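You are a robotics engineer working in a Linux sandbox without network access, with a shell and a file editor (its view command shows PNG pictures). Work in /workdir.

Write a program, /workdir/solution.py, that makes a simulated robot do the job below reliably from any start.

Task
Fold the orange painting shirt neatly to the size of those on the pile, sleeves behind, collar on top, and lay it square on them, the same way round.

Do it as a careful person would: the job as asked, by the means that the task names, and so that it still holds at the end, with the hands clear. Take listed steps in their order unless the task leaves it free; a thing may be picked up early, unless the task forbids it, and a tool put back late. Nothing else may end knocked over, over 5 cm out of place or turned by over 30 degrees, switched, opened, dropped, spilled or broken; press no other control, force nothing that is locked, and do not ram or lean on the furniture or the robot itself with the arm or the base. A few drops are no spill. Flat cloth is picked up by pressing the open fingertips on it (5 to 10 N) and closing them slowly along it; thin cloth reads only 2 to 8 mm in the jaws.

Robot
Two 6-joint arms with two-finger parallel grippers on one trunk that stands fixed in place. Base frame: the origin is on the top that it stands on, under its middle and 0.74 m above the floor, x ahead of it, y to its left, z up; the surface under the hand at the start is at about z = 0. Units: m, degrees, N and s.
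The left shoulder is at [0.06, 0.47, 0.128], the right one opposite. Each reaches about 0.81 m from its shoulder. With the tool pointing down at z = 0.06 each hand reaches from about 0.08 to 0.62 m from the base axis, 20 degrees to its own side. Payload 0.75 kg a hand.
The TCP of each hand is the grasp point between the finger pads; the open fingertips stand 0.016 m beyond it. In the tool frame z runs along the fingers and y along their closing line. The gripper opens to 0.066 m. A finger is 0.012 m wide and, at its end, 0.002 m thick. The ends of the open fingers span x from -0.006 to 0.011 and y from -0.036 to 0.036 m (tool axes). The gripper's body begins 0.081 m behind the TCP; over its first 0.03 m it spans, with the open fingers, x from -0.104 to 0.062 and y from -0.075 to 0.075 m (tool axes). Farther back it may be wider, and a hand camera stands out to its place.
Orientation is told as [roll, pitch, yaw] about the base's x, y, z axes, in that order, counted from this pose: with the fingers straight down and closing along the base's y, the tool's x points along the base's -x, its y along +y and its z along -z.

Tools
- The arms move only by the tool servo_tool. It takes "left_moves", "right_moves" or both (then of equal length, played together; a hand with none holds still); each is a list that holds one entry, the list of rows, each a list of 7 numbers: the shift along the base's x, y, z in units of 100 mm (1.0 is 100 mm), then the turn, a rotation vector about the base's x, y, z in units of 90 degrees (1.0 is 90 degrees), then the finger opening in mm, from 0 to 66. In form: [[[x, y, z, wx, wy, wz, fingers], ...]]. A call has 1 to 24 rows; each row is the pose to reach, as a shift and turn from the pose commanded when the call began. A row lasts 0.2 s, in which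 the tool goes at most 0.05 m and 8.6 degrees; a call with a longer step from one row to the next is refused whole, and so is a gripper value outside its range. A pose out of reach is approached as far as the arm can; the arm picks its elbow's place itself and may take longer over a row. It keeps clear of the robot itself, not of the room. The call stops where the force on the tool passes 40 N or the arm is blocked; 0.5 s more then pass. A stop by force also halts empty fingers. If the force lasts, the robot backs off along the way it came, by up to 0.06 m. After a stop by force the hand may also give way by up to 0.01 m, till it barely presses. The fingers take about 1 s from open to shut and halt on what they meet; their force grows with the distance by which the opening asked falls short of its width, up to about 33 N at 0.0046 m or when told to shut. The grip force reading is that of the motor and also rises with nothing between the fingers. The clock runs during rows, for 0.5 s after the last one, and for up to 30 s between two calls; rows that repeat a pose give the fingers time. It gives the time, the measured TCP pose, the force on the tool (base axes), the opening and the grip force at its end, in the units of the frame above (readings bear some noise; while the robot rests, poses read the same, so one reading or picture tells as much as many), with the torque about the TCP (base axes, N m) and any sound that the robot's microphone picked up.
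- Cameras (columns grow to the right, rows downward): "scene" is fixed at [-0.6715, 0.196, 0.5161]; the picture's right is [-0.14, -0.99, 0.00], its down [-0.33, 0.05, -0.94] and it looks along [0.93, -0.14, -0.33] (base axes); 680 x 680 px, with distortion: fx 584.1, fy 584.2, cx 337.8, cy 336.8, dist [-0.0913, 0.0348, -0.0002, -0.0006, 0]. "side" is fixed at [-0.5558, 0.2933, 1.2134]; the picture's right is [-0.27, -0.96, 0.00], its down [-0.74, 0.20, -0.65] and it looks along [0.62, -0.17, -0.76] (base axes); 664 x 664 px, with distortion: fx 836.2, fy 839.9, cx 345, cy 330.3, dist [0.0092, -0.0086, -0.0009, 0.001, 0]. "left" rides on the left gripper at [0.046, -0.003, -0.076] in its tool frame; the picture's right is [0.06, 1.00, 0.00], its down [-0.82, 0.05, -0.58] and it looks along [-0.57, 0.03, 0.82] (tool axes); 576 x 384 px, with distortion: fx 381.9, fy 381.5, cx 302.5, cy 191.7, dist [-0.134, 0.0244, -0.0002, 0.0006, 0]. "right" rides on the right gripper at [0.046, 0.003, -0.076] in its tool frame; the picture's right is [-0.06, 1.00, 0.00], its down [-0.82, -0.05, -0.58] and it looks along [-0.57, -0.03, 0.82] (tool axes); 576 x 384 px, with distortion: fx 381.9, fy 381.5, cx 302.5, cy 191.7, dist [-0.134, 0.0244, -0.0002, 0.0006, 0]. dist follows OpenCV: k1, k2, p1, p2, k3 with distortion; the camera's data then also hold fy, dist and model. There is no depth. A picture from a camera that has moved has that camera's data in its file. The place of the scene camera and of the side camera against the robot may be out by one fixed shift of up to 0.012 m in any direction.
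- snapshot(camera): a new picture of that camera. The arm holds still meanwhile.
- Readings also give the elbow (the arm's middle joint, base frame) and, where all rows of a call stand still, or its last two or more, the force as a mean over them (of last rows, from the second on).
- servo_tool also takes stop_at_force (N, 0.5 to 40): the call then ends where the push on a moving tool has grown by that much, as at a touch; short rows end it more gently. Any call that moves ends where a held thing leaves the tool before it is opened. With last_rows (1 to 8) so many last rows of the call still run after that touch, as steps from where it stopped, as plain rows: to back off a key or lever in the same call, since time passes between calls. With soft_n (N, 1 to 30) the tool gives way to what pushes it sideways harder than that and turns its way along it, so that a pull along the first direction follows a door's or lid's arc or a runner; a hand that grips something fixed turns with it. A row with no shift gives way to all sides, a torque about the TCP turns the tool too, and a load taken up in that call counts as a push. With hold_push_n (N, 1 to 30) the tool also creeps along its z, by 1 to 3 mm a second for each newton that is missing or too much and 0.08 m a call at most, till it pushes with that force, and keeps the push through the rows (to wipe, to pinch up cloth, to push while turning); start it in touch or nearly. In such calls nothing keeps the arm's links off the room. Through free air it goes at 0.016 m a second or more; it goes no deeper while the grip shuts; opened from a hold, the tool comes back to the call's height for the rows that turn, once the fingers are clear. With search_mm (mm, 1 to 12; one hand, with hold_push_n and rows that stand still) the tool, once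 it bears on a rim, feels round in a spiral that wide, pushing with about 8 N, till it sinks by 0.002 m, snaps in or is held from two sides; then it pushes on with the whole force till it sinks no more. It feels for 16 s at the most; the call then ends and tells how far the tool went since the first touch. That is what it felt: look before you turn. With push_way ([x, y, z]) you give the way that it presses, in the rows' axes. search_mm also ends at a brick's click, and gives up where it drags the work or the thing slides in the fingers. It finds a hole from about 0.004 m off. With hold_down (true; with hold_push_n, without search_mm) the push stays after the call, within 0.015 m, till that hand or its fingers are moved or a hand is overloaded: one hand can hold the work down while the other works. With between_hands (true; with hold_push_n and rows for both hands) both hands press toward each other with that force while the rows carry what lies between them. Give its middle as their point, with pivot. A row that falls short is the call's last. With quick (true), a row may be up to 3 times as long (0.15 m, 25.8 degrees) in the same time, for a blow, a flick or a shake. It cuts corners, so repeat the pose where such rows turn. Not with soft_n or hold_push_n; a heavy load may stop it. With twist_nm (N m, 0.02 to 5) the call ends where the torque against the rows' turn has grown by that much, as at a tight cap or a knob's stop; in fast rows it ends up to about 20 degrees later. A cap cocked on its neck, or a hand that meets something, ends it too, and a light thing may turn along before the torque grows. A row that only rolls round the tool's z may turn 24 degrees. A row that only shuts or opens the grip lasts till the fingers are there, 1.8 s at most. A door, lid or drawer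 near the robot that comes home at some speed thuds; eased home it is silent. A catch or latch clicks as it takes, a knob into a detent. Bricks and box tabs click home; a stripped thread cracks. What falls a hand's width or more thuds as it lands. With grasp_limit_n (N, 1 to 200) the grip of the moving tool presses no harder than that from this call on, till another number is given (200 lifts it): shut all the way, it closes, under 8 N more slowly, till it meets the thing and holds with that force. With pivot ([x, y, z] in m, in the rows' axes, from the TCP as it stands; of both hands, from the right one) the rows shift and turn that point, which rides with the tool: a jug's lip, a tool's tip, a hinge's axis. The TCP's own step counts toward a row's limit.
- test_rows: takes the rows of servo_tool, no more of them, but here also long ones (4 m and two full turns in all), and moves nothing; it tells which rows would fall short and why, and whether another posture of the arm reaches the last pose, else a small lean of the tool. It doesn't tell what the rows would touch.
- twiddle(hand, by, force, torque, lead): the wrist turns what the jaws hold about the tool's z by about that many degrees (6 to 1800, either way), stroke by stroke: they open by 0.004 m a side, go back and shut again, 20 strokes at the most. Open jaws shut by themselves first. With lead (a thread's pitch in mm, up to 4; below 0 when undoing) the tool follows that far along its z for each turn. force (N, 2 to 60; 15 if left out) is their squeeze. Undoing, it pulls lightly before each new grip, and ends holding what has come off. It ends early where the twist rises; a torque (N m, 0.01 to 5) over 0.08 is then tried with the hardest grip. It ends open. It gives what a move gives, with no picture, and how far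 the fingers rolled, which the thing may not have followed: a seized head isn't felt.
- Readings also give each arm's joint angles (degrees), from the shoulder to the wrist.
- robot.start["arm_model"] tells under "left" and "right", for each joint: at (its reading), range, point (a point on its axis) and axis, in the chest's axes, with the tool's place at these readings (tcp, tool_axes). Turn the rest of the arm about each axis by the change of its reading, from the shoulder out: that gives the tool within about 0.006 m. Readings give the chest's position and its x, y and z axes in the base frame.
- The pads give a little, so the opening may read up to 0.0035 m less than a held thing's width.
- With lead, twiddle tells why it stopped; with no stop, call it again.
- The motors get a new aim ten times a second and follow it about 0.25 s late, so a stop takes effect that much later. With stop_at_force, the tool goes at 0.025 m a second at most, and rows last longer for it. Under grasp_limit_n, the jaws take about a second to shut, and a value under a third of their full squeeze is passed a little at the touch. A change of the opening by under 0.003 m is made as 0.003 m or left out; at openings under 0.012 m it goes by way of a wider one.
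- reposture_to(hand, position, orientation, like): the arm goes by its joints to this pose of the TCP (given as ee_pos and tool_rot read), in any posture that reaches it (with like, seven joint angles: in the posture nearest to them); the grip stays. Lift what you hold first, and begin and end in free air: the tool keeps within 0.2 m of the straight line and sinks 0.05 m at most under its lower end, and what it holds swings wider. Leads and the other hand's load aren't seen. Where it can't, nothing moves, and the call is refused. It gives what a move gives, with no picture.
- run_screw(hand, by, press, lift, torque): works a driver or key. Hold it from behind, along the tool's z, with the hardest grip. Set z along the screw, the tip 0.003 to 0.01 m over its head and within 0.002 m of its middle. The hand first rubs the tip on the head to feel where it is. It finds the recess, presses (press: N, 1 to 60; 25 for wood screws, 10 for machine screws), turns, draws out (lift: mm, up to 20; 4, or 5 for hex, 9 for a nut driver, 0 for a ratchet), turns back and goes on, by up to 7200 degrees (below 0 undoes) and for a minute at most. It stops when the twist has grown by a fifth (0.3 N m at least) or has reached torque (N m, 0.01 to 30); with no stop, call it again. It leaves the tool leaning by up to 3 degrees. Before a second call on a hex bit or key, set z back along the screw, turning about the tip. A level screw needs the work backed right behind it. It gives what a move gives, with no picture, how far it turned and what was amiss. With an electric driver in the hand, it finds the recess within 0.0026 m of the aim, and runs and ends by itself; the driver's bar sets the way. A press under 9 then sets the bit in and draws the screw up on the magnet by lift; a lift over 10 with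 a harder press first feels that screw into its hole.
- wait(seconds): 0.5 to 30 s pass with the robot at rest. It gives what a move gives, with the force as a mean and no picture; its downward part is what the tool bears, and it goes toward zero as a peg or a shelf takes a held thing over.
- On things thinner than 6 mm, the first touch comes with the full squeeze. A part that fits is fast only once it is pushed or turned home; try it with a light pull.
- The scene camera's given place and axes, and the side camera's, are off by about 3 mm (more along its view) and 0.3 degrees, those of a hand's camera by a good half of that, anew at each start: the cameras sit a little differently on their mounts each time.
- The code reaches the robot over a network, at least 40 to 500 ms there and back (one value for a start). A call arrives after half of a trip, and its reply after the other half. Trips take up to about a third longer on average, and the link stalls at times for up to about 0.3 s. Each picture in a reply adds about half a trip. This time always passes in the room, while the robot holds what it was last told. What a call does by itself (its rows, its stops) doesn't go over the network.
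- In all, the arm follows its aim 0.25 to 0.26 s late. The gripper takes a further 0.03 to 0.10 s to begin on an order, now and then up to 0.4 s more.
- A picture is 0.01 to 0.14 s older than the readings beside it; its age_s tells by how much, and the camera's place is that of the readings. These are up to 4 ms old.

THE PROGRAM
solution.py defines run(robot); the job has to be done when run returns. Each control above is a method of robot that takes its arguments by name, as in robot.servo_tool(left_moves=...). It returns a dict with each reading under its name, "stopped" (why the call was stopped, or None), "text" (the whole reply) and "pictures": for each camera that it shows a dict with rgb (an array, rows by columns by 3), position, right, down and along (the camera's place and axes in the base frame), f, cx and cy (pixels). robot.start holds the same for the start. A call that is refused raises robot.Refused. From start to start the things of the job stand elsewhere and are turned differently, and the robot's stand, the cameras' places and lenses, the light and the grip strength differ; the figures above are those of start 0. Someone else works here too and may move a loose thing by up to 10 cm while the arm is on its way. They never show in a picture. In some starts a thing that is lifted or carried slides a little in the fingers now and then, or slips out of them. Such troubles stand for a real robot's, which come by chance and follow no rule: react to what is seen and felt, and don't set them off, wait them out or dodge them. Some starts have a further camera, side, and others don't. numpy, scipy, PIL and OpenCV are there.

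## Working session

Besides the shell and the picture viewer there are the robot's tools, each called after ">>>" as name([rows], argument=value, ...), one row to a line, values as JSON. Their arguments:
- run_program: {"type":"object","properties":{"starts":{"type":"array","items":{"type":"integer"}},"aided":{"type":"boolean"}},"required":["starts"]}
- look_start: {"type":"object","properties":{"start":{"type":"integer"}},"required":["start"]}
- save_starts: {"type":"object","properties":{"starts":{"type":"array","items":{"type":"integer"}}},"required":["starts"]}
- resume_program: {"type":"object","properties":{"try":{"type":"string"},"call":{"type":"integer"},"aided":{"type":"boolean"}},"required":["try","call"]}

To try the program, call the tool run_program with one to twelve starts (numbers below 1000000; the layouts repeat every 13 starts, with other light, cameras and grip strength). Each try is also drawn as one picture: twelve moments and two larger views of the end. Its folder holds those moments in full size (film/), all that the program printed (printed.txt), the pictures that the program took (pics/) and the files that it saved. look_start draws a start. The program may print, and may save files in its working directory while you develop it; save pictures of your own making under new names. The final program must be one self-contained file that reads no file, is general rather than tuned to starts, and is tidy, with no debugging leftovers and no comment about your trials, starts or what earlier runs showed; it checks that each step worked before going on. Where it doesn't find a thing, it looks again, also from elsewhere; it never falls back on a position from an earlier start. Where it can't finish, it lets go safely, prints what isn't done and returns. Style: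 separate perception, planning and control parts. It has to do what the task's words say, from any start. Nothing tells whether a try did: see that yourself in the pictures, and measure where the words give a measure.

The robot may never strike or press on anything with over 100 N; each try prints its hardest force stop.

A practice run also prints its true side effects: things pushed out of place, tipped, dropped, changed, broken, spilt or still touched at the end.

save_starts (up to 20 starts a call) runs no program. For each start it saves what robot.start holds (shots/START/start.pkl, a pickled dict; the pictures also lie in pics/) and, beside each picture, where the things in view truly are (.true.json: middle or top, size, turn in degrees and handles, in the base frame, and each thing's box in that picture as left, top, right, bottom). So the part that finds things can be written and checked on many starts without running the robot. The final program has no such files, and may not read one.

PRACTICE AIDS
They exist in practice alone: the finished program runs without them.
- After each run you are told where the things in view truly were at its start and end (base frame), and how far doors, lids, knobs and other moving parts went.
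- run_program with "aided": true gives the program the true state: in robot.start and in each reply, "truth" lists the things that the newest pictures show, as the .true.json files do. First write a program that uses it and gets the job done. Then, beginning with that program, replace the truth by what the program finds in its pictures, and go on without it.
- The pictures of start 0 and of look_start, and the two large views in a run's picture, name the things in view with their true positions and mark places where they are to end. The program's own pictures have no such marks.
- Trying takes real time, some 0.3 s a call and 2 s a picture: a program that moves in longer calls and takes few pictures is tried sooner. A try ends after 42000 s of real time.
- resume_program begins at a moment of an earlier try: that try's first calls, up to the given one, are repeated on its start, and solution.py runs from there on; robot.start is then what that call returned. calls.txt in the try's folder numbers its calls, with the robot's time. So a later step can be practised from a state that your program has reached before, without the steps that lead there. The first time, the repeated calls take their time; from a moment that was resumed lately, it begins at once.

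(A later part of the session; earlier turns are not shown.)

```bash
cd /workdir; cat src/25_moves.py; cat src/30_control.py
```

```text
# ======================================================================================
# Planning: spreading the shirt out
# ======================================================================================

HOVER, LOW = 0.075, 0.012
LONGEST_HANG, LAY_SWEEP = 0.51, 0.07
# At an edge, the fingers meet so far inside the cloth. The hand moves in by this share of its opening as they shut,
# so that the inner finger hardly drags the cloth and the outer one sweeps all its layers up.
BITE, SCOOP = 0.02, 1 / 3
SIDE_GRIPS = np.array([CUFF_TOP - [0.002, BITE], HEM_CORNER + [0.018, -BITE]])


class Move:
    """Joint tracks that come down on the first waypoint, pinch there, let go at the last and draw back.

    Outward points from the pinch over the cloth's edge. The fingers begin at the opening and let go by the parting;
    the wipe then brushes the pinched bit flat. What they pinch has to be at least of that thickness. The tilts (at the
    pinch and later, by hand) are two angles: the toe toward the other hand, which keeps the wrists apart, and the pitch
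    along the waypoint's yaw. The outcome outlines where the cloth is to lie afterwards. A move that aims at a hem
    (a frame) pauses where the hands see it.
    """

    def __init__(self, room, hands, waypoints, outcome, outward=(0, 0), opening=0.039, parting=0.022, wipe=(0, 0),
                 thickness=0.0017, tilts=0.0, hem=None):
        def displaced(rows, shift, rise):
            return np.hstack([rows[:, :3] + at_height(shift, rise), rows[:, 3:]])

        first, last = waypoints[0], waypoints[-1]
        approach = trace([displaced(first, (0, 0), HOVER), displaced(first, (0, 0), 0.004)])
        carry = trace([first, displaced(first, (0, 0), LOW), *waypoints[1:]])[1:]
        wiping = [displaced(last, wipe, 0.003)] if np.any(wipe) else []
        self.rows = np.concatenate([approach, carry, trace([last, *wiping, displaced(last, wipe, HOVER)])[1:]])
        self.pinch = self.pause = len(approach) - 1
        self.release = self.pinch + len(carry)
        if hem:
            self.pause = np.nonzero(hem.beyond(self.rows[..., :2]).mean(1) > HEM_VIEW - 0.002)[0][-1]
        self.room, self.hands, self.outcome, self.thickness, self.hem = room, hands, outcome, thickness, hem
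        self.opening, self.starts, self.ends = 1000 * opening, first[:, :2], last[:, :2]
        self.standoffs = SCOOP * opening * np.broadcast_to(outward, self.starts.shape)
        since = np.arange(len(self.rows)) - self.pinch
        self.openings = 1000 * np.select([since <= 0, since > len(carry)], [opening, parting])
        before, after = np.broadcast_to(tilts, (2, len(hands), 2))
        self.tilts = before + np.clip((since - 1) / 9, 0, 1)[:, None, None] * (after - before)
        self.tracks, self.cost = self.plan(0, {hand: PARKED for hand in HANDS if hand not in hands})

    def plan(self, first, now):
        rows, (toes, pitches) = self.rows[first:].copy(), np.split(self.tilts[first:], 2, -1)
        carried = rows[max(self.pinch + 2 - first, 0):]
        carried[..., 2] = np.maximum(carried[..., 2], self.room.floor(carried[..., :2]))
        slants = toes * unit((rows[:, ::-1] - rows)[..., :2]) + pitches * heading(rows[..., 3])
        strokes = {hand: Stroke(hand, rows[:, i], self.openings[first:], self.pinch - first, slants[:, i],
                                self.standoffs[i]) for i, hand in enumerate(self.hands)}
        return plan_strokes(strokes, self.room, now)

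    def axes_at(self, row):
        """The axes of each hand's tool at a row, as seen from the row's yaw."""
        return turn(2, -self.rows[row, :, 3]) @ [tool_pose(hand, self.tracks[hand][row])[1] for hand in self.hands]

    def aim_at(self, hem):
        """Bend the path after the pause toward where the hem really lies."""
        rows = self.rows[self.pause:]
        shares = np.clip(np.arange(len(rows)) / 3, 0, 1)[:, None]
        rows[..., :2] += shares[..., None] * (hem.to_table(self.hem.to_local(rows[..., :2])) - rows[..., :2])
        rows[..., 3] += shares * (hem.angle - self.hem.angle)
        rest, _ = self.plan(self.pause, {hand: track[self.pause] for hand, track in self.tracks.items()})
        for hand, track in self.tracks.items():
            track[self.pause:] = rest[hand]
        self.outcome = hem.to_table(self.hem.to_local(self.outcome))


def first_possible(plan, options, most):
    """The plan for the first of the options that the arms can follow, or None."""
    for option in itertools.islice(options, most):
        try:
            return plan(*option)
        except Trouble:
            continue
    return None


def cheapest(plan, options, flaw):
    """The plan for that one of the options which suits the arms best, counting a flaw (a function of the move)."""
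    moves = [move for move in (first_possible(plan, [option], 1) for option in options) if move]
    if not moves:
        raise Trouble("the arms cannot follow the path")
    return min(moves, key=lambda move: move.cost + flaw(move))


def awkwardness(hand, tips):
    """Roughly how far (m) places of the fingertips lie outside the hand's easy reach."""
    offset, height = tips[..., :2] - SHOULDER[hand][:2], tips[..., 2]
    radius = norm(offset)
    past_middle = np.clip(0.1 - SIDE[hand] * tips[..., 1], 0, 0.1) / 0.1
    return (np.maximum(np.hypot(radius, height - 0.08) - 0.66, 0) + np.maximum(0.21 + 0.2 * height - radius, 0)
            + past_middle * np.maximum(0.1 - 0.1 * height - 0.1 * SIDE[hand] * tips[..., 1] - tips[..., 0], 0))


def best_spots(bench, angles, body, marks, visits):
    """Frames on the table, the best first, in which a body of cloth lies free, its marks can be pinched and the
    hands reach the places that they visit; all these are given in the frame."""
    origins = lattice([0.0, -0.14], [0.54, 0.5], 0.02).reshape(-1, 2) * [1, bench.side]
    origins, angles = np.repeat(origins, len(angles), 0), np.tile(angles, len(origins))
    frames = Frame(origins[:, None], angles[:, None])
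    inside = [point for point in lattice(body.min(0) + 0.03, body.max(0), 0.06).reshape(-1, 2)
              if cv2.pointPolygonTest(np.float32(body), point, False) > 0]
    body, marks = frames.to_table(np.vstack([around(body, 0.05), inside])), frames.to_table(marks)
    intrusion = np.maximum(0.012 - bench.clearance(body), 0)
    cost = 4 * np.maximum(0.01 - bench.on_table(body), 0).mean(1) + 0.3 * np.maximum(0.1 - norm(body).min(1), 0)
    cost[(bench.on_table(body) < 0).mean(1) > 0.15] = np.inf
    cost += 4 * np.maximum(0.045 - bench.pile.distance(body).min(1), 0)
    cost += 3 * intrusion.max(1) + 20 * intrusion[:, -len(inside):].max(1)
    cost += (2 * np.maximum(0.025 - bench.on_table(marks), 0) + np.maximum(0.045 - bench.clearance(marks), 0)).sum(1)
    for hand, places in visits.items():
        tips = at_height(frames.to_table(places[:, :2]), places[:, 2])
        cost += awkwardness(hand, tips).sum(1) + 0.1 * ((norm(tips - SHOULDER[hand]) - 0.45) ** 2).mean(1)
        cost += 8 * np.maximum(tips[..., 0].max(1) + 0.045 - bench.walls[1], 0)
        cost += 20 * np.maximum(NEAREST_REACH + 0.012 - norm(tips[..., :2] - SHOULDER[hand][:2]).min(1), 0)
        cost += 20 * np.maximum(MAST_BERTH + 0.02 - norm(tips[..., :2]).min(1), 0)
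    while np.isfinite(cost.min()):
        best = np.argmin(cost)
        yield Frame(origins[best], angles[best])
        cost[norm(origins - origins[best]) + 0.2 * np.abs(angles - angles[best]) < 0.05] = np.inf


def laying_path(ends, depths, way, sweep, floor=0.0):
    """Places (moment by hand) that lay hanging cloth down along a way, so that the hands end at these points.

    depths tells how much cloth hangs under each hand; its lower end is first swept along so that it trails.
    """
    depths = np.asarray(depths, float)
    stages = [(-0.03, sweep), (0.02, 0.8 * sweep), (0.4 * depths.min(), 0), (depths.min() - LOW, 0),
              (depths.max() - LOW, 0)]
    places = [at_height(ends - way * (np.maximum(depths - laid, 0) + lag + 0.008)[:, None],
                        floor + np.maximum(depths - laid, LOW)) for laid, lag in dict.fromkeys(stages)]
    places[0][:, :2] = places[1][:, :2] - 0.02 * way
    return np.array(places + [at_height(ends, floor + LOW)])


def lift_and_lay(starts, yaw, twist, laying, firmness, stages=((0.05, 0.3), (0.35, 0.7), (0.7, 0.95))):
    """Waypoints that lift cloth from the starts, turn it by the twist on the way and follow the laying path.

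    The stages tell which shares of the way and of the rise are done together.
    """
    tops = laying[0]
    middle, arms = starts.mean(0), (starts - starts.mean(0))[:, :2]
    waypoints = [waypoint(starts, yaw, 3)]
    for travel, rise in stages:
        tilt = rise * (tops[:, 2] - tops[:, 2].mean())
        spread = np.sqrt(np.maximum(norm(arms) ** 2 - tilt ** 2, 0))[:, None] * heading(bearing(arms) + travel * twist)
        centre = middle + np.array([travel, travel, rise]) * (tops.mean(0) - middle)
        waypoints.append(waypoint(centre + at_height(spread, tilt), yaw + travel * twist, firmness))
    return waypoints + [waypoint(places, yaw + twist, firmness) for places in laying]


def plan_one_handed_lay(bench, room, hand, grip, inward, floor=0.0):
    """One hand lifts the shirt at a grip and lays it down at full length, with that end toward the pile (inward) or
    away from it. The stacker cannot reach so far, and only brings it over."""
    length = LONGEST_HANG if hand == bench.folder else LONGEST_HANG / 2
    body = box([0.02 - length, -0.08], [0, 0.08])
    laying = laying_path(np.zeros((1, 2)), [length], np.array([1.0, 0]), 0.05, floor=0.008)
    visits = {OTHER[hand]: np.array([[0 if inward else 0.08 - length, 0, 0]]), hand: laying[[0, 2, -1], 0]}
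    angles = bench.side * np.radians(np.arange(70, 111, 10) - 180 * inward)
    spot = next(best_spots(bench, angles, body, np.array([[0, 0], [0.03 - length, 0]]), visits), None)
    if spot is None:
        raise Trouble("there is no room for the shirt")
    waypoints = lift_and_lay(at_height(grip.origin[None], floor + 0.004), grip.angle, 0,
                             at_height(spot.to_table(laying[..., :2]), laying[..., 2]), 0)
    waypoints[0][:, 4] = 0.5
    return Move(room, [hand], waypoints, spot.to_table(body), opening=0.036, parting=0.04)


def plan_drawing_out(bench, room, sight, corners, inward):
    """Lay the shirt out by the first of these corners that a hand reaches."""
    return first_possible(lambda hand, corner: plan_one_handed_lay(bench, room, hand, sight.grip_at(corner), inward),
                          itertools.product((bench.folder, bench.stacker), corners[:4]), 8)


def plan_clearing(bench, room):
    """Take the shirt off the pile."""
    grip = Frame(bench.pile.frame.to_table([0.02, 0]), bench.pile.frame.angle)
    return plan_one_handed_lay(bench, room, bench.stacker, grip, False, bench.pile.height + 0.01)


def plan_two_handed_lay(bench, room, starts, ends, body, way, angles, marks, gather=0.0, outward=(0, 0)):
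    """Folder and stacker lift the cloth at the starts and lay it down where there is room.

    Their ends, the body of the cloth, the way of laying it and the marks that are to be pinched next are given in the
    cloth's frame. As it sinks, the folder draws nearer to the stacker by the gather.
    """
    hands = [bench.folder, bench.stacker]
    laying = laying_path(ends, ends @ way - (body @ way).min(), way, LAY_SWEEP)
    laying[:, 0, 0] += gather * np.clip((laying[:, 0, 2] - LOW) / 0.2, 0, 1)
    visits = {hand: np.vstack([laying[[0, 2, -1], i], at_height(marks[i], 0)]) for i, hand in enumerate(hands)}
    yaw = bearing(starts[0] - starts[1])

    def plan(spot):
        places = at_height(spot.to_table(laying[..., :2]), laying[..., 2])
        before, after = wrap(np.array([yaw, bearing(places[-1, 0] - places[-1, 1])]) - bench.side * np.pi / 2)
        waypoints = lift_and_lay(at_height(starts, 0), yaw, after - before, places, 0.12)
        return Move(room, hands, waypoints, spot.to_table(body), outward, parting=0.026, wipe=0.02 * spot.turned(way))

    return first_possible(plan, zip(best_spots(bench, angles, body, np.vstack(marks), visits)), 6)


def within_reach(bench, grips):
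    """Whether the folder can take the first of two points while the stacker takes the second."""
    strain = max(awkwardness(hand, at_height(grip, 0)) for hand, grip in zip((bench.folder, bench.stacker), grips))
    return strain < 0.1 and bench.side * unit(grips[0] - grips[1])[1] > -0.35 and bench.on_table(grips).min() > 0.012


def plan_stretching(bench, room, sight, head):
    """Both hands lift a drawn-out shirt by its head and its tail, so that it falls open, and lay it down: away
    from the robot where the table is deep enough for that, else toward it."""
    tails = sight.ranked_corners(lambda corners: norm(corners - head))
    heads = sight.ranked_corners(lambda corners: norm(corners - tails[0]) - 0.5 * norm(corners - head))
    options = [np.array([sight.grip_at(end).origin for end in (heads[0], tail)]) for tail in tails[:2]]
    options = [grips[np.argsort(-bench.side * grips[:, 1])] for grips in options if norm(grips[0] - grips[1]) > 0.33]
    sense, gather = (-1, 0.0) if bench.front > 0.52 else (1, 0.52 - bench.front)
    way = np.array([0, sense * bench.side])

    def plan(grips):
        span = min(norm(grips[0] - grips[1]) + 0.02, 0.48)
        ends = np.array([[min(span, 0.48 - gather), 0], [0, 0]])
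        body = np.vstack([ends + [[0.02, 0], [-0.02, 0]], [0.14, 0] - 0.32 * way, [span - 0.14, 0] - 0.24 * way])
        return plan_two_handed_lay(bench, room, grips, ends, body, way,
                                   bench.side * np.radians(90 + sense * np.arange(-7.5, 31, 7.5)),
                                   [body[[2]], ends[[1]] - 0.02 * way], span - ends[0, 0])

    return next(filter(None, (plan(grips) for grips in options if within_reach(bench, grips))), None)


def side_grips(sight, lie, sign):
    """About where to pinch the sleeve and the hem corner of one side of a spread shirt."""
    def place(pattern_point):
        return lie.place(np.asarray(pattern_point) * [1, sign])

    grips = place(SIDE_GRIPS)
    for i, (corner, outward) in enumerate(((CUFF_TOP, [0, 1]), (HEM_CORNER, [-1, 1]))):
        expected = place(corner)
        if min(sight.bench.on_table(expected), sight.bench.clearance(expected)) > 0.006:
            found = sight.corner_near(expected, unit(place(corner + outward) - expected))
            grip = grips[i] + found - expected
            grips[i] = grip if read_map(sight.depth, grip) > 0.005 else sight.grip_at(found).origin
    return grips


def plan_spreading(bench, room, sight, bite, grips, sign, tuck=0.0):
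    """Both hands lift the shirt by the sleeve and the hem corner of one side and lay it flat toward the robot,
    with its collar away from the pile. The tuck tells how far short of its end the sleeve is taken."""
    outward = sign * across(unit(grips[0] - grips[1]))
< truncated lines 251-266 >
...m corner of the same side show. By these it is laid flat.
    Taken by its near side it is laid again as it was; taken by its far side it is turned over, which also undoes a
    pleat at the shoulders. If none of this helps, its body is twisted and is hung out by a sleeve.
    """

    def __init__(self, bench, room, seed):
        self.bench, self.room = bench, room
        self.chance = np.random.default_rng(seed)
        self.stage, self.released, self.lays = "opened", np.zeros((0, 2)), []

    def needs_turning(self, sight, lie):
        lack, (stations, lanes) = lie.lack(sight), np.abs(PATTERN_RIM.T)
        at_collar, at_hem = lack[(stations > 0.3) & (lanes < 0.11)].max(), lack[stations < 0.1].max()
        return sight.shows_print() or (at_hem < 0.02 and (0.015 < at_collar < 0.028 or self.stage == "laid again"))

    def spreading_offers(self, sight, bite, lie, flanks):
        bench, room = self.bench, self.room
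        if lie.misfit(sight) < 0.022 and sight.share() > 0.8:
            near = np.sign(lie.frame.ahead[1])
            for sign in (-near, near) if self.needs_turning(sight, lie) else (near, -near):
                grips = side_grips(sight, lie, sign)
                tuck = SIDE_GRIPS[0, 1] - sign * lie.in_pattern(grips[0])[1]
                yield ("laid again" if sign == near else "laid",
                       plan_spreading(bench, room, sight, bite, grips, sign, tuck * (tuck > 0.025)))
        for flank in flanks:
            if flank.doubt < flanks[0].doubt + 0.006:
                grips = np.array([sight.grip_at(corner).origin for corner in (flank.cuff, flank.hem)])
                yield "laid", plan_spreading(bench, room, sight, bite, grips, flank.sign)

    def offers(self, sight, bite, lie):
        """Moves (or None where one is out of reach) with the stages that they lead to, the most promising first."""
        bench, room, hung = self.bench, self.room, self.stage.startswith("hung")
        most_doubt = 0.028 if hung else 0.04 if sight.share() < 0.42 else 0.0485
        flanks = [flank for flank in find_flanks(sight)[:3] if flank.doubt < most_doubt]
        twisted = self.lays[-2:] == ["laid again"] * 2 and not self.needs_turning(sight, lie)
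        if len(self.lays) < 5 + 3 * is_flat(sight, lie, 0.007) and not twisted:
            yield from self.spreading_offers(sight, bite, lie, flanks)
        else:
            yield "hung by a corner", plan_drawing_out(bench, room, sight, [flank.cuff for flank in flanks], False)
        if flanks:
            yield "hung by a corner", plan_drawing_out(bench, room, sight, [flanks[0].hem], True)
        if self.stage == "hung by a corner":
            yield "opened", plan_stretching(bench, room, sight, self.released[0])
        if hung:
            tails = sight.ranked_corners(lambda corners: norm(corners - self.released[0]))
            inward = bench.side * (self.released[0] - tails[0])[1] > 0
            yield "hung by a corner", plan_drawing_out(bench, room, sight, tails, inward)
        ajar = sight.share() > 0.45
        yield ("hung by a corner" if ajar else "hung",
               plan_drawing_out(bench, room, sight, sight.ranked_corners(self.freshness), ajar))

    def freshness(self, corners):
        """How far corners stick out; those just let go of count less, lest the same pleats be pinched again."""
        stale = (norm(corners[:, None] - self.released) < 0.07).any(1)
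        return norm(corners - corners.mean(0)) - stale + self.chance.uniform(0, 0.05 * len(self.released), len(corners))

    def choose(self, sight, bite, lie, skip):
        """The best offer after skipping so many, as far as there are any."""
        possible = ((stage, move) for stage, move in self.offers(sight, bite, lie) if move)
        return [(self.stage, None), *itertools.islice(possible, skip + 1)][-1]

    def note(self, stage, move):
        self.stage, self.released = stage, move.ends
        self.lays = self.lays + [stage] if stage.startswith("laid") else []


# ======================================================================================
# Control: moving the arms, pinching and letting go
# ======================================================================================

OPEN = 66.0
JOINT_FRICTION = np.radians([0.1, 0.42, 0.42, 0.15, 0.15, 0.1])
# Sag of each joint by the lever of the elbow, of the wrist and of the tool (radians per metre).
JOINT_SAG = np.radians([[0, 0, 0], [1.22, 1.63, 1.5], [0, 1.55, 0.6], [0, 0, 2.4], [0, 0, 1.5], [0, 0, 0]])


def sag(hand, q):
    """How far the soft joints give under the arm's weight."""
    def heights(q):
        elbow, tcp, axes = arm_chain(hand, q)
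        tool = TOOL_LENGTH * axes[..., 2, 2]
        return np.stack([elbow[..., 2], tcp[..., 2] - tool, tool], -1)

    levers = (heights(q[..., None, :] + 1e-4 * np.eye(6)) - heights(q)[..., None, :]) / 1e-4
    return -(JOINT_SAG * levers).sum(-1)


class Arms:
    """Both arms, driven by true joint angles: reading errors, sag and friction are made up for here."""

    def __init__(self, robot):
        self.robot = robot
        self.reply = robot.start
        self.room = Room()
        self.errors = {hand: np.zeros(9) for hand in HANDS}
        self.opening = {hand: OPEN for hand in HANDS}
        self.balance = {hand: WhiteBalance() for hand in HANDS}
        self.posture, self.order, self.drift = {}, {}, {}
        for hand in HANDS:
            self.catch_up(hand)

    def read_joints(self, hand):
        axes = Rotation.from_euler("xyz", self.reply[f"{hand}_tool_rot"], degrees=True).as_matrix() @ TOOL_DOWN
        return joints_for(hand, np.array(self.reply[f"{hand}_ee_pos"]), axes)[0]

    def catch_up(self, hand, sagged=True):
        """Take the arm's aim from its readings, as at the start or after a call that was cut short."""
        q = self.read_joints(hand)
        self.posture[hand] = q + self.errors[hand][:6]
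        self.order[hand] = tool_pose(hand, q - sagged * sag(hand, q))
        self.drift[hand] = np.zeros(6)

    def set_errors(self, errors):
        for hand in HANDS:
            self.posture[hand] = self.posture[hand] + (errors[hand] - self.errors[hand])[:6]
        self.errors = errors

    def tip(self, hand, measured=False):
        """The lower edge of the fingertips, as aimed at or as measured."""
        q = self.read_joints(hand) + self.errors[hand][:6] if measured else self.posture[hand]
        tcp, axes = tool_pose(hand, q)
        return tcp - tcp_at(np.zeros(3), axes)

    def holds(self, hand, thickness=0.0007):
        return self.opening[hand] == 0 and self.reply[f"{hand}_grip_width"] > thickness

    def view(self, hand):
        view = View(self.robot.snapshot(camera=hand)["pictures"][hand], hand, self.read_joints(hand))
        view.correct(self.errors[hand])
        self.balance[hand].apply(view)
        return view

    def orders_for(self, hand, track):
        """The poses to ask for so that the arm truly follows the track."""
        aims, before = [], self.posture[hand]
        for q in track:
            self.drift[hand] = np.clip(self.drift[hand] + (q - before) / np.radians(0.6), -1, 1)
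            aims.append(q + JOINT_FRICTION * self.drift[hand])
            before = q
        return tool_pose(hand, np.array(aims) - sag(hand, track) - self.errors[hand][:6])

    def play(self, tracks, openings=None, quick=False):
        """Follow tracks of joint angles, a row each; rows that are too long for one step are split."""
        count = len(next(iter(tracks.values())))
        tracks = {hand: np.vstack([self.posture[hand], track]) for hand, track in tracks.items()}
        longest, widest = (0.135, np.radians(23.5)) if quick else (0.0425, np.radians(7.2))
        parts = np.ones(count)
        for hand, track in tracks.items():
            tcp, axes = tool_pose(hand, track)
            parts = np.max([parts, norm(np.diff(tcp, axis=0)) / longest,
                            norm(turn_between(axes[:-1], axes[1:])) / widest], 0)
        times = np.concatenate([i + np.arange(1, n + 1) / n for i, n in enumerate(np.ceil(parts).astype(int))])
        grips = {hand: np.broadcast_to((openings or {}).get(hand, self.opening[hand]), count) for hand in tracks}
        for chunk in np.array_split(times, np.ceil(len(times) / 24)):
            self.send({hand: np.stack([np.interp(chunk, np.arange(count + 1), joint) for joint in track.T], -1)
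                       for hand, track in tracks.items()},
                      {hand: grips[hand][np.ceil(chunk - 1e-9).astype(int) - 1] for hand in tracks}, quick)

    def send(self, tracks, openings, quick):
        moves = {}
        for hand, track in tracks.items():
            tcp, axes = self.orders_for(hand, track)
            origin, origin_axes = self.order[hand]
            steps = norm(np.diff(np.vstack([origin, tcp]), axis=0))
            turns = norm(turn_between(np.concatenate([[origin_axes], axes[:-1]]), axes))
            quick = bool(quick or steps.max() > 0.0498 or turns.max() > np.radians(8.5))
            moves[f"{hand}_moves"] = [np.column_stack(
                [10 * (tcp - origin), turn_between(origin_axes, axes) / (np.pi / 2), openings[hand]]).tolist()]
            self.posture[hand], self.order[hand] = track[-1], (tcp[-1], axes[-1])
            self.opening[hand] = float(openings[hand][-1])
        self.servo(list(tracks), **moves, **({"quick": True} if quick else {}))
        if any(self.opening[hand] == 0 and not self.holds(hand) for hand in tracks):
            raise Trouble("the cloth slipped out of the fingers")

    def servo(self, hands, **arguments):
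        try:
            self.reply = self.robot.servo_tool(**arguments)
            astray = any(norm(self.tip(hand, True) - self.tip(hand)) > 0.035 for hand in hands)
            fault = self.reply["stopped"] or ((astray or "out of reach" in self.reply["text"]) and "it fell short")
        except self.robot.Refused as refusal:
            fault = str(refusal)
        if fault:
            self.room.caution = min(self.room.caution + 0.005, 0.015) * (fault == "it fell short")
            for hand in hands:
                self.catch_up(hand)
                width = min(1000 * self.reply[f"{hand}_grip_width"], OPEN)
                self.opening[hand] = width if width > 15 else 0.0
            raise Trouble(f"a move was cut short ({fault})")

    def go(self, postures, openings=None):
        """Move through free air."""
        fixed = [hand for hand in HANDS if self.opening[hand] == 0 and hand not in postures]
        rows = free_route(self.posture, {**self.posture, **postures}, self.room, fixed)
        moving = [hand for hand in HANDS if hand in postures or np.abs(rows[hand] - self.posture[hand]).max() > 1e-6]
        self.play({hand: np.vstack([rows[hand], rows[hand][-1]]) for hand in moving}, openings, quick=True)

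    def take_up(self, postures, opening=OPEN):
        """Go to these postures with empty hands; an arm that has none is parked."""
        goal = {hand: np.r_[PARKED[:5], self.posture[hand][5]] for hand in HANDS}
        goal = {hand: q for hand, q in goal.items()
                if np.abs(q - self.posture[hand]).max() > 1e-3 or self.opening[hand] != OPEN}
        if goal or postures:
            self.go({**goal, **postures}, {hand: opening if hand in postures else OPEN for hand in HANDS})

    def anchor(self, hand):
        """Tell the robot the hand's order outright, since presses and stops shift it by amounts known only roughly."""
        tcp, axes = self.order[hand]
        try:
            self.reply = self.robot.reposture_to(
                hand=hand, position=tcp.tolist(), like=self.reply[f"{hand}_joint angles"],
                orientation=Rotation.from_matrix(axes @ TOOL_DOWN).as_euler("xyz", degrees=True).tolist())
        except self.robot.Refused:
            self.catch_up(hand)

    def approach(self, move):
        """Set the open fingers down where a move begins."""
        self.take_up({hand: track[0] for hand, track in move.tracks.items()}, move.opening)
        for hand in move.hands:
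            self.anchor(hand)
        self.follow(move, np.r_[1:move.pinch + 1], move.opening)

    def press(self, move, push, shares):
        """Press the fingertips on the cloth with this force (N) while they shut, row by row, by these shares."""
        starts = {hand: self.tip(hand, True) for hand in move.hands}
        sweeps = {hand: at_height(spot - self.tip(hand)[:2], 0) for hand, spot in zip(move.hands, move.starts)}
        moves = {f"{hand}_moves": [[[*(10 * share * sweep).tolist(), 0, 0, 0, (1 - share) * move.opening]
                                    for share in shares]] for hand, sweep in sweeps.items()}
        self.opening.update(dict.fromkeys(move.hands, 0.0))
        self.servo(move.hands, **moves, hold_push_n=push, push_way=[0, 0, -1])
        for hand, sweep in sweeps.items():
            tcp, axes = self.order[hand]
            self.order[hand] = tcp + sweep + ((self.tip(hand, True) - starts[hand])[2] - 0.001) * UP, axes
            tcp, axes = tool_pose(hand, self.posture[hand])
            self.posture[hand] = joints_for(hand, tcp + sweep, axes)[0]

    def pinch(self, move, push):
        """Shut the fingers slowly on the cloth; if they are stopped on the way, they go on from there."""
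        for shares in ([0] * 7 + [0.16, 0.32, 0.48, 0.64, 1], [1, 1]):
            with contextlib.suppress(Trouble):
                return self.press(move, push, shares)
            for hand in move.hands:
                self.catch_up(hand, sagged=not self.reply["stopped"])

    def follow(self, move, rows, openings):
        self.play({hand: track[rows] for hand, track in move.tracks.items()}, dict.fromkeys(move.hands, openings))

    def back_out(self, move):
        """Undo a pinch and draw back."""
        self.follow(move, np.r_[move.pinch, move.pinch, move.pinch:-1:-1], move.opening)

    def finish(self, move):
        """Carry the cloth on from the move's pause, let go and draw back."""
        rows = np.r_[move.pause + 1:move.release + 1, move.release, move.release:len(move.rows)]
        self.follow(move, rows, move.openings[-1] * (np.arange(len(rows)) > move.release - move.pause))

    def lead(self, hand, places):
        """Move one hand's fingertips on from where they are, through these places."""
        rows = trace([waypoint(np.array([place]), 0, 0) for place in [self.tip(hand), *places]])[:, 0]
        tracks, _ = plan_strokes({hand: Stroke(hand, rows, self.opening[hand])}, self.room, self.posture)
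        self.play({hand: tracks[hand][1:]})

    def open(self, hands, opening):
        self.play({hand: self.posture[hand][None] for hand in hands}, dict.fromkeys(hands, opening))

    def drop(self, hand):
        """Open a hand where it stands, whatever else has failed."""
        self.opening[hand] = OPEN
        with contextlib.suppress(Trouble):
            self.servo([hand], **{f"{hand}_moves": [[[0, 0, 0, 0, 0, 0, OPEN]]]})
```

```bash
cd /workdir; cat dev/t35.py; cat dev/x9.py; cat dev/hooks.py; cat dev/build.sh; cat dev/ed.py
```

```text
from t33 import *
def rough(rgb):
    zone=(np.abs(xy[...,1])<.07)&(xy[...,0]>-.02)&(xy[...,0]<.14)&(norm(xy-[.165,0])>.075)
    L=np.log(rgb[...,1]+5.); o=is_orange(rgb); out=[]
    white=~o&(rgb.min(-1)>.75*rgb.max(-1))
    for m in (o,white):
        m=morph(m,cv2.MORPH_ERODE,3)&zone; w=m.astype(float); g=lambda s:cv2.GaussianBlur(L*w,(0,0),s)/(cv2.GaussianBlur(w,(0,0),s)+1e-6)
        out.append((g(2)-g(12))[m])
    b=is_blue(rgb)[70-34:70+35,110-34:110+35]
    return np.concatenate(out).std()*100,(b^np.rot90(b)).mean()*100
key=int(sys.argv[1]); piled=int(sys.argv[2])
S=[(x,rough(x[5])) for x in R if x[3]==piled]; S.sort(key=lambda s:s[1][key]); S=S[-36:]
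cv2.imwrite('/workdir/v/'+sys.argv[3],mont([x[5][::-1,::-1,::-1].copy() for x,_ in S],12,160,[' '.join(f'{v:.1f}' for v in m)+f' z{x[4]*1e3:.0f}' for x,m in S]))
LIMIT=9500
STARTS=[78,79,80,81,82,83,84,85,86,87,88,90]
_stack=Job.stack
def stack(self,*a):
    try: _stack(self,*a)
    except Trouble:
        if self.stacked and not any(self.arms.holds(h) for h in HANDS):
            with contextlib.suppress(Trouble): oblique(self,self.bench.pile.corners().mean(0),self.bench.pile.height+.02,'obBAD')
        raise
    pile=self.bench.pile; log('STACKED',self.moves,shirt_truth())
    try: oblique(self,pile.corners().mean(0),pile.height+.02,'ob')
    except Trouble as e: log('dev trouble',e)
    if time.time()-Dev.t0<LIMIT-3500: self.moves=0; raise Trouble('again')
Job.stack=stack
_fin=Arms.finish
def fin(self,move):
    if move.name=='carrying' and 'fake' not in os.getcwd():
        f=Frame(move.ends.mean(0),move.rows[-1,0,3])
        for r in (move.release-9,move.release-6,move.release-3,move.release-1):
            self.follow(move,np.r_[move.pause+1:r+1],0); move.pause=r
            cam='side' if 'side' in self.robot.start['pictures'] else 'scene'
            self.robot.snapshot(camera=cam); v=self.view(move.hands[0]); cv2.imwrite(f'm{Dev.calls:03d}_air.jpg',v.rgb[...,::-1]); t=shirt_truth()
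            loc=lambda P:np.round(1e3*np.c_[f.to_local(np.atleast_2d(P)[:,:2]),np.atleast_2d(P)[:,2]-self.room.pile.height]).astype(int).tolist()
            if t: log('AIR',loc([self.tip(h,True) for h in move.hands]),'neck',loc(t['neck']),'C',loc(t['corners']),'own',loc(t['own_corners']))
    _fin(self,move)
Arms.finish=fin
_ns=neck_seam
def neck_seam(*a): r=_ns(*a); log('SEAM',round(r,3)); return r
_run2=run
def run(robot):
    global NOSE_UP
    NOSE_UP=VAR('nose',[0,.45,.45])
    _run2(robot)

# ---------------- dev hooks
import pickle, time, os, re, traceback
np.set_printoptions(precision=4, suppress=True, linewidth=220)
class Dev:
    calls=0; truth=None; state={}; f=None; t0=time.time()
def log(*a):
    if Dev.f is None: Dev.f=open('log.txt','a')
    print(*a,file=Dev.f,flush=True)
def shirt_truth():
    return next((t for t in Dev.truth or [] if 'painting' in t['name']),None)
def start_no(): return int(re.search(r'start(\d+)',os.getcwd()).group(1))
class Proxy:
    def __init__(s,r): s.r=r; s.start=r.start; s.Refused=r.Refused; Dev.truth=r.start.get('truth')
    def __getattr__(s,n):
        def f(**k):
            o=getattr(s.r,n)(**k); Dev.calls+=1
            if o.get('truth') and any('painting' in t['name'] for t in o['truth']): Dev.truth=o['truth']
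            return o
        return f
def save_state(arms):
    d={k:v for k,v in arms.__dict__.items() if k not in('robot','room')}; d['room']={**arms.room.__dict__,'pile':None}
    pickle.dump((d,Dev.state),open(f'd/st{Dev.calls:03d}.pkl','wb'))
def load_arms(robot,path):
    d,Dev.state=pickle.load(open(path,'rb')); a=Arms.__new__(Arms); a.__dict__.update(d); a.room=Room(); a.room.__dict__.update(d['room']); a.robot=robot
    casts=d.get('balance',{}); a.balance={h:WhiteBalance() for h in HANDS}
    for h,c in casts.items(): a.balance[h].casts=c
    Dev.calls=int(re.search(r'st(\d+)\.pkl',path).group(1)); return a
_send,_view=Arms.send,Arms.view
def send(self,tracks,openings,quick):
    try: _send(self,tracks,openings,quick)
    finally:
        o=self.reply
        x=[l for l in o['text'].split('\n') if not l.startswith(('left_','right_','clock','chest','left joints','right joints'))]
        for h in tracks:
            log(f"#{Dev.calls} t={o['clock']:.1f} r={time.time()-Dev.t0:.0f} {h[0]} n={len(tracks[h])}{'q' if quick else ''} tip",self.tip(h).round(3),'err',((self.tip(h,True)-self.tip(h))*1e3).round(1),'q',np.degrees(self.posture[h]).round().astype(int),'F',o[h+'_wrist_force'],'w',round(o[h+'_grip_width']*1e3,1),o[h+'_finger_force'],o['stopped'] or '',x or '')
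        save_state(self)
def view(self,camera):
    v=_view(self,camera); d=dict(v.__dict__); d['rgb']=cv2.imencode('.png',v.rgb)[1]; d['truth']=Dev.truth
    pickle.dump(d,open(f'd/v{Dev.calls:03d}_{camera}.pkl','wb')); t=shirt_truth(); v.no=Dev.calls
    log(f'#{Dev.calls} view {camera}',*([t['own_corners'],t['neck'],t['lies_open'],t['top_z'],'C',t['corners']] if t else []))
    if hasattr(self,'mount'): save_state(self)
    return v
Arms.send,Arms.view=send,view
def show(rgb,name,marks=(),polys=()):
    a=cv2.resize(rgb,None,fx=2,fy=2,interpolation=cv2.INTER_LINEAR)
    for p in polys: cv2.polylines(a,[np.int32(to_cells(p)[:,::-1]*2+1)],True,(0,255,0),1)
    for m in marks: cv2.circle(a,tuple(np.int32(to_cells(m)[::-1]*2+1).tolist()),4,(0,255,255),-1)
    cv2.imwrite(f'm{Dev.calls:03d}_{name}.jpg',a[::-1,::-1,::-1])
def lie_polys(lie):
    m=lie.depth(MAP_XY)>0
    P=lie.place(around(PATTERN,.004))
    for f in lie.folds: P=np.where(f.beyond(P)[:,None]>0,f.mirror(P),P)
    return [P]
def draw(rgb,marks=(),polys=(),cloth=None,half=.33,z=2):
    a=cv2.resize(rgb,None,fx=z,fy=z,interpolation=cv2.INTER_LINEAR)
    for p in polys: cv2.polylines(a,[np.int32(to_cells(p)[:,::-1]*z+z/2)],True,(0,255,0),1)
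    for m in marks: cv2.circle(a,tuple(np.int32(to_cells(m)[::-1]*z+z/2).tolist()),4,(0,255,255),-1)
    if cloth is not None:
        P=MAP_XY[cloth]; c=np.int32(to_cells((P.min(0)+P.max(0))/2)*z); n=int(half/CELL*z)
        a=np.pad(a,((n,n),(n,n),(0,0)))[c[0]:c[0]+2*n,c[1]:c[1]+2*n]
    return np.ascontiguousarray(a[::-1,::-1,::-1])
os.makedirs('d',exist_ok=True) if 'runs' in os.getcwd() else None

def VAR(name,options,salt=0):
    """balanced choice by start number"""
    import zlib
    k=STARTS.index(start_no()) if start_no() in STARTS else start_no()%12
    p=np.random.default_rng(zlib.crc32(name.encode())+salt).permutation(12); v=options[p[k]%len(options)]; log('VAR',name,v); return v
STARTS=[]; LIMIT=5400
class TimeUp(Exception): pass
def note(sight,name,lie=None,marks=(),polys=()):
    cv2.imwrite(f'm{Dev.calls:03d}_{name}.jpg',draw(sight.rgb,marks,(lie_polys(lie) if lie else [])+list(polys),sight.cloth))
    if lie: log('LIE',name,'misfit',round(lie.misfit(sight)*1e3,1),'lack',round(lie.lack(sight).max()*1e3),lie.frame.origin,round(np.degrees(lie.frame.angle)),'strain',lie.strain.round(3),'folds',len(lie.folds),'print',sight.petals.sum())
_look,_act,_settle,_lg=Job.survey,Job.act,Job.settle_in,Job.let_go
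def look(self,*a,**k):
    s=_look(self,*a,**k); Dev.state.update(bench=self.bench,expected=self.expected,moves=self.moves); save_state(self.arms)
    pickle.dump(([v.no for v in s.views],s.height,pack_bench(self.bench)),open(f'd/look{Dev.calls:03d}.pkl','wb')); return s
def pack_bench(b): p=b.pile; return {**b.__dict__,'pile':(p.frame.origin,p.frame.angle,p.height,p.tail,p.width)}
def unpack_bench(d):
    b=Bench.__new__(Bench); b.__dict__.update(d); p=d['pile']; b.pile=Pile(Frame(*p[:2]),*p[2:]); return b
def save_state(arms):
    d={k:v for k,v in arms.__dict__.items() if k not in('robot','room')}; d['room']={**arms.room.__dict__,'pile':None}
    st=dict(Dev.state); d['balance']={h:b.casts for h,b in arms.balance.items()}
    if 'bench' in st: st['bench']=pack_bench(st['bench'])
    pickle.dump((d,st),open(f'd/st{Dev.calls:03d}.pkl','wb'))
def pitches(m):
    out=f'cost {m.cost:.2f}'
    for i,(h,t) in enumerate(m.tracks.items()):
        A=tool_pose(h,t)[1]; out+=f' | {h[0]}'
        for r in (m.pinch,m.release-3,m.release):
            f=Frame([0,0],m.rows[r,i,3]); z=A[r,:,2]; l=f.to_local(z[:2]); s=np.sign(f.to_local(m.rows[r,1-i,:2]-m.rows[r,i,:2])[1])
            out+=f' (p{np.degrees(np.arcsin(l[0])):.0f} t{s*np.degrees(np.arctan2(l[1],-z[2])):.0f} w{np.degrees(wrap(bearing(A[r,:2,1])-np.pi/2-f.angle,np.pi)):.0f})'
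    return out+' rel '+str(np.degrees(turn_between(m.axes_at(m.pinch),m.axes_at(m.release-1))*[1,-1,1]).round().astype(int).tolist()).replace(' ','')
_mi=Move.__init__
def mi(self,*a,**k):
    self.name=[f.name for f in traceback.extract_stack() if f.name.startswith('plan_')][0][5:]; self.waypoints=a[2]
    try: _mi(self,*a,**k)
    except Trouble as e: log('noplan',self.name,e); raise
Move.__init__=mi
def co(self,move):
    if move is None: return _act(self,move)
    if time.time()-Dev.t0>LIMIT: raise TimeUp()
    log('MOVE',move.name,round(move.cost,2),len(move.rows),'from',move.waypoints[0][:,:3].round(3).tolist(),'to',move.waypoints[-1][:,:3].round(3).tolist())
    Dev.now=move
    if move.name=='carrying': log('PITCH',pitches(move))
    r=_act(self,move); log('held',r); Dev.now=None
    if r: Dev.last=move
    return r
Job.act=co
_fh=find_hem
def find_hem(views,pile,expected):
    r=_fh(views,pile,expected); t=shirt_truth()
    log('HEM',*((expected.to_local(r.origin).round(4),np.degrees(r.angle-expected.angle).round(1)) if r else [None]),'true',t and expected.to_local(np.array(t['own_corners'])[:2,:2]).ravel())
    if 'runs' in os.getcwd():
        xy=expected.to_table(lattice([-.12,-.2],[.2,.2],.001)); ims=[]
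        for v in views:
            a=v.sample(at_height(xy,.008))[...,::-1].copy()
            for f,c in ((expected,(255,255,0)),(r,(0,255,0))):
                if f: cv2.polylines(a,[np.int32((expected.to_local(f.to_table([[.1,-.085],[0,-.085],[0,.085],[.1,.085]]))+[.12,.2])[:,::-1]*1000)],False,c,1)
            ims.append(a[::-1,::-1])
        cv2.imwrite(f'm{Dev.calls:03d}_hem.jpg',np.vstack(ims))
        pickle.dump(([v.no for v in views],expected.origin,expected.angle,(pile.frame.origin,pile.frame.angle,pile.height,pile.tail,pile.width)),open(f'd/hem{Dev.calls:03d}.pkl','wb'))
    return r
def settle(self):
    _settle(self); b=self.bench; p=b.pile
    log('BENCH',b.back,b.front,b.walls,b.folder,p.corners().mean(0),np.degrees(p.frame.angle),p.height,p.tail,p.width,{h:np.degrees(e[:6]).round(1) for h,e in self.arms.errors.items()})
def lg(self): log('LETGO',traceback.format_exc().split('\n')[-2]); _lg(self)
Job.survey,Job.settle_in,Job.let_go=look,settle,lg
_pc=posture_costs
def posture_costs(hand,stroke,room,other):
    c,q=_pc(hand,stroke,room,other); bad=np.nonzero(~np.isfinite(c).any((1,2)))[0]
    if len(bad): log('blocked',hand,type(other).__name__,bad,stroke.points[bad[0]].round(3))
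    return c,q

_ch=Unfolding.choose
def ch(self,sight,bite,lie,skip):
    F=find_flanks(sight); t=shirt_truth()
    def err(f):
        if not t: return -1
        C=np.array(t['own_corners'])[:,:2]; return round(1e3*min(max(norm(f.hem-C[i]),norm(f.cuff-C[j])) for i,j in((0,3),(1,2))))
    log('STATE',self.stage,'misfit',round(lie.misfit(sight)*1e3,1),'lack',round(lie.lack(sight).max()*1e3),'share',round(sight.share(),2),'print',sight.petals.sum(),'flanks',[(round(f.doubt*1e3),err(f)) for f in F[:3]])
    marks=[];name='none'
    try:
        r=_ch(self,sight,bite,lie,skip)
        if r[1]: marks=r[1].waypoints[0][:,:2]; name=r[1].name[:4]
        return r
    finally:
        if 'runs' in os.getcwd(): note(sight,name+(f'{F[0].doubt*1e3:.0f}' if F else ''),None,marks,lie_polys(lie) if lie.misfit(sight)<.02 else [])
Unfolding.choose=ch
_pi=Arms.pinch
def pi(self,move,*a):
    try: return _pi(self,move,*a)
    finally:
        o=self.reply
        for h in move.hands: log(f"#{Dev.calls} t={o['clock']:.1f} PINCH {h[0]}",self.tip(h,True).round(4),'aim',self.tip(h).round(4),'F',o[h+'_wrist_force'],'w',round(o[h+'_grip_width']*1e3,1),o[h+'_finger_force'],o['stopped'] or '')
Arms.pinch=pi
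def resumed(robot,run,n):
    job=Job.__new__(Job); job.arms=load_arms(Proxy(robot),f'/workdir/runs/{run:03d}_start{start_no()}/d/st{n:03d}.pkl')
    job.bench=unpack_bench(Dev.state['bench']); Dev.state['bench']=job.bench; job.arms.room.pile=job.bench.pile; job.expected=Dev.state['expected']; job.misses=0; job.moves=Dev.state.get('moves',0); job.stacked=False
    job.cameras={h:job.arms.view(h) for h in HANDS}; job.lookouts={h:Lookouts(v,Room()) for h,v in job.cameras.items()}
    return job
def closeup(v,c,ang,h,name):
    cv2.imwrite(f'm{Dev.calls:03d}_{name}.jpg',v.sample(at_height(Frame(c,ang).to_table(lattice([-.17,-.17],[.17,.17],.0006)),h))[::-1,::-1,::-1])
def oblique(job,c,h,name):
    arms=job.arms
    for hand in HANDS:
        P=at_height(c,h); places=P+.27*unit(at_height(heading(np.arange(24)*np.pi/12),.6))
        q,pl,_=camera_postures(job.cameras[hand],places,unit(P-places),arms.room)
        pair={hand:q,OTHER[hand]:PARKED}; ok=(gap_between_arms(pair['left'],pair['right'])>.05)&((arm_balls(hand,q)[...,2]-BALL_RADII).min(-1)>.095)
        if not ok.any(): continue
        q=q[ok]; arms.take_up({hand:q[np.argmin(np.abs(q[:,5])+np.abs(q[:,3]))]}); cv2.imwrite(f'm{Dev.calls+1:03d}_{name}.jpg',arms.view(hand).rgb[...,::-1])

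_isf=is_flat
def is_flat(sight,lie,ease=0):
    r=_isf(sight,lie,ease)
    if (r or lie.folds) and 'runs' in os.getcwd():
        note(sight,('side' if lie.folds else 'flat')+('' if r else 'BAD'),lie); log('halfwidths',[(-f.beyond(lie.place([[0,0],[.42,0]]))-FOLD_LOSS).round(3) for f in lie.folds])
    return r
def od(o): return f'{o.frame.origin.round(3)} {np.degrees(wrap(o.frame.angle)):.1f} L {o.length:.3f} W {o.width:.3f} bulge {o.bulge:.3f} tips {o.tips.ravel()} widths {np.diff(o.limits([.02,o.length/2,o.length-.05],1),axis=0)[0]}'
_pt,_ph,_il,_oh,_st=plan_towing,plan_half_fold,Packet.is_sound,overhang,Job.stack
def plan_towing(b,r,s,*a): log('STRIP',od(s)); return _pt(b,r,s,*a)
def plan_half_fold(b,r,s,*a):
    log('TOWED',od(s))
    if 'runs' in os.getcwd(): note(s.sight,'towed',polys=[s.frame.to_table(s.corners())])
    return _ph(b,r,s,*a)
def il(s,pile,ease):
    r=_il(s,pile,ease); Dev.packet=s; t=shirt_truth()
    log('PACKET',r,s.is_square(pile,ease),od(s),'flower',s.frame.to_local(s.chest.origin),'ang',np.degrees(wrap(s.chest.angle-s.frame.angle)).round(1),f'skew {s.skew:.3f} stray {s.stray:.3f} gap {pile.distance(s.frame.to_table(s.tips)).min():.3f}',t and s.frame.to_local(np.array(t['own_corners'])[:2,:2]).ravel())
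    if 'runs' in os.getcwd(): closeup(s.sight.views[0],s.frame.to_table([.115,0]),s.frame.angle,.018,('packet' if r else 'BAD')+f'{s.length*1e3:.0f}s{s.skew*1e3:.0f}')
    return r
Packet.is_sound=il
def overhang(v,pile):
    r=_oh(v,pile); c=find_chest(v,pile.height+PACKET_HEIGHT,pile.frame.origin); f=Dev.packet.frame; T=place_on_pile(pile,Dev.packet)
    log('TOP overhang',round(r,3),'shift',T.to_local(f.to_table([.11,0]))-[.11,0],'turn',np.degrees(wrap(f.angle-T.angle)).round(1),'gaps',np.abs(pile.frame.to_local(f.to_table(Dev.packet.corners()))-pile.frame.to_local(pile.corners())).max().round(3))
    closeup(v,pile.corners().mean(0),pile.frame.angle,pile.height+.02,'piled'); return r
_run=run
def run(robot):
    try: _run(Proxy(robot))
    except TimeUp: print('dev time limit')
#!/bin/bash
cd /workdir
if [ $# = 0 ]; then cat src/*.py > solution.py; else cat src/*.py dev/hooks.py "$@" > solution.py; fi
cat src/*.py dev/hooks.py > dev/lib.py
python3 -m py_compile solution.py && echo built; date
def sub(f,a,b):
    f='/workdir/'+f; s=open(f).read(); assert s.count(a)==1,(f,a,s.count(a)); open(f,'w').write(s.replace(a,b))
def between(f,a,b,new):
    f='/workdir/'+f; s=open(f).read(); i=s.index(a); j=s.index(b,i+1) if b else len(s); open(f,'w').write(s[:i]+new+s[j:])
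```

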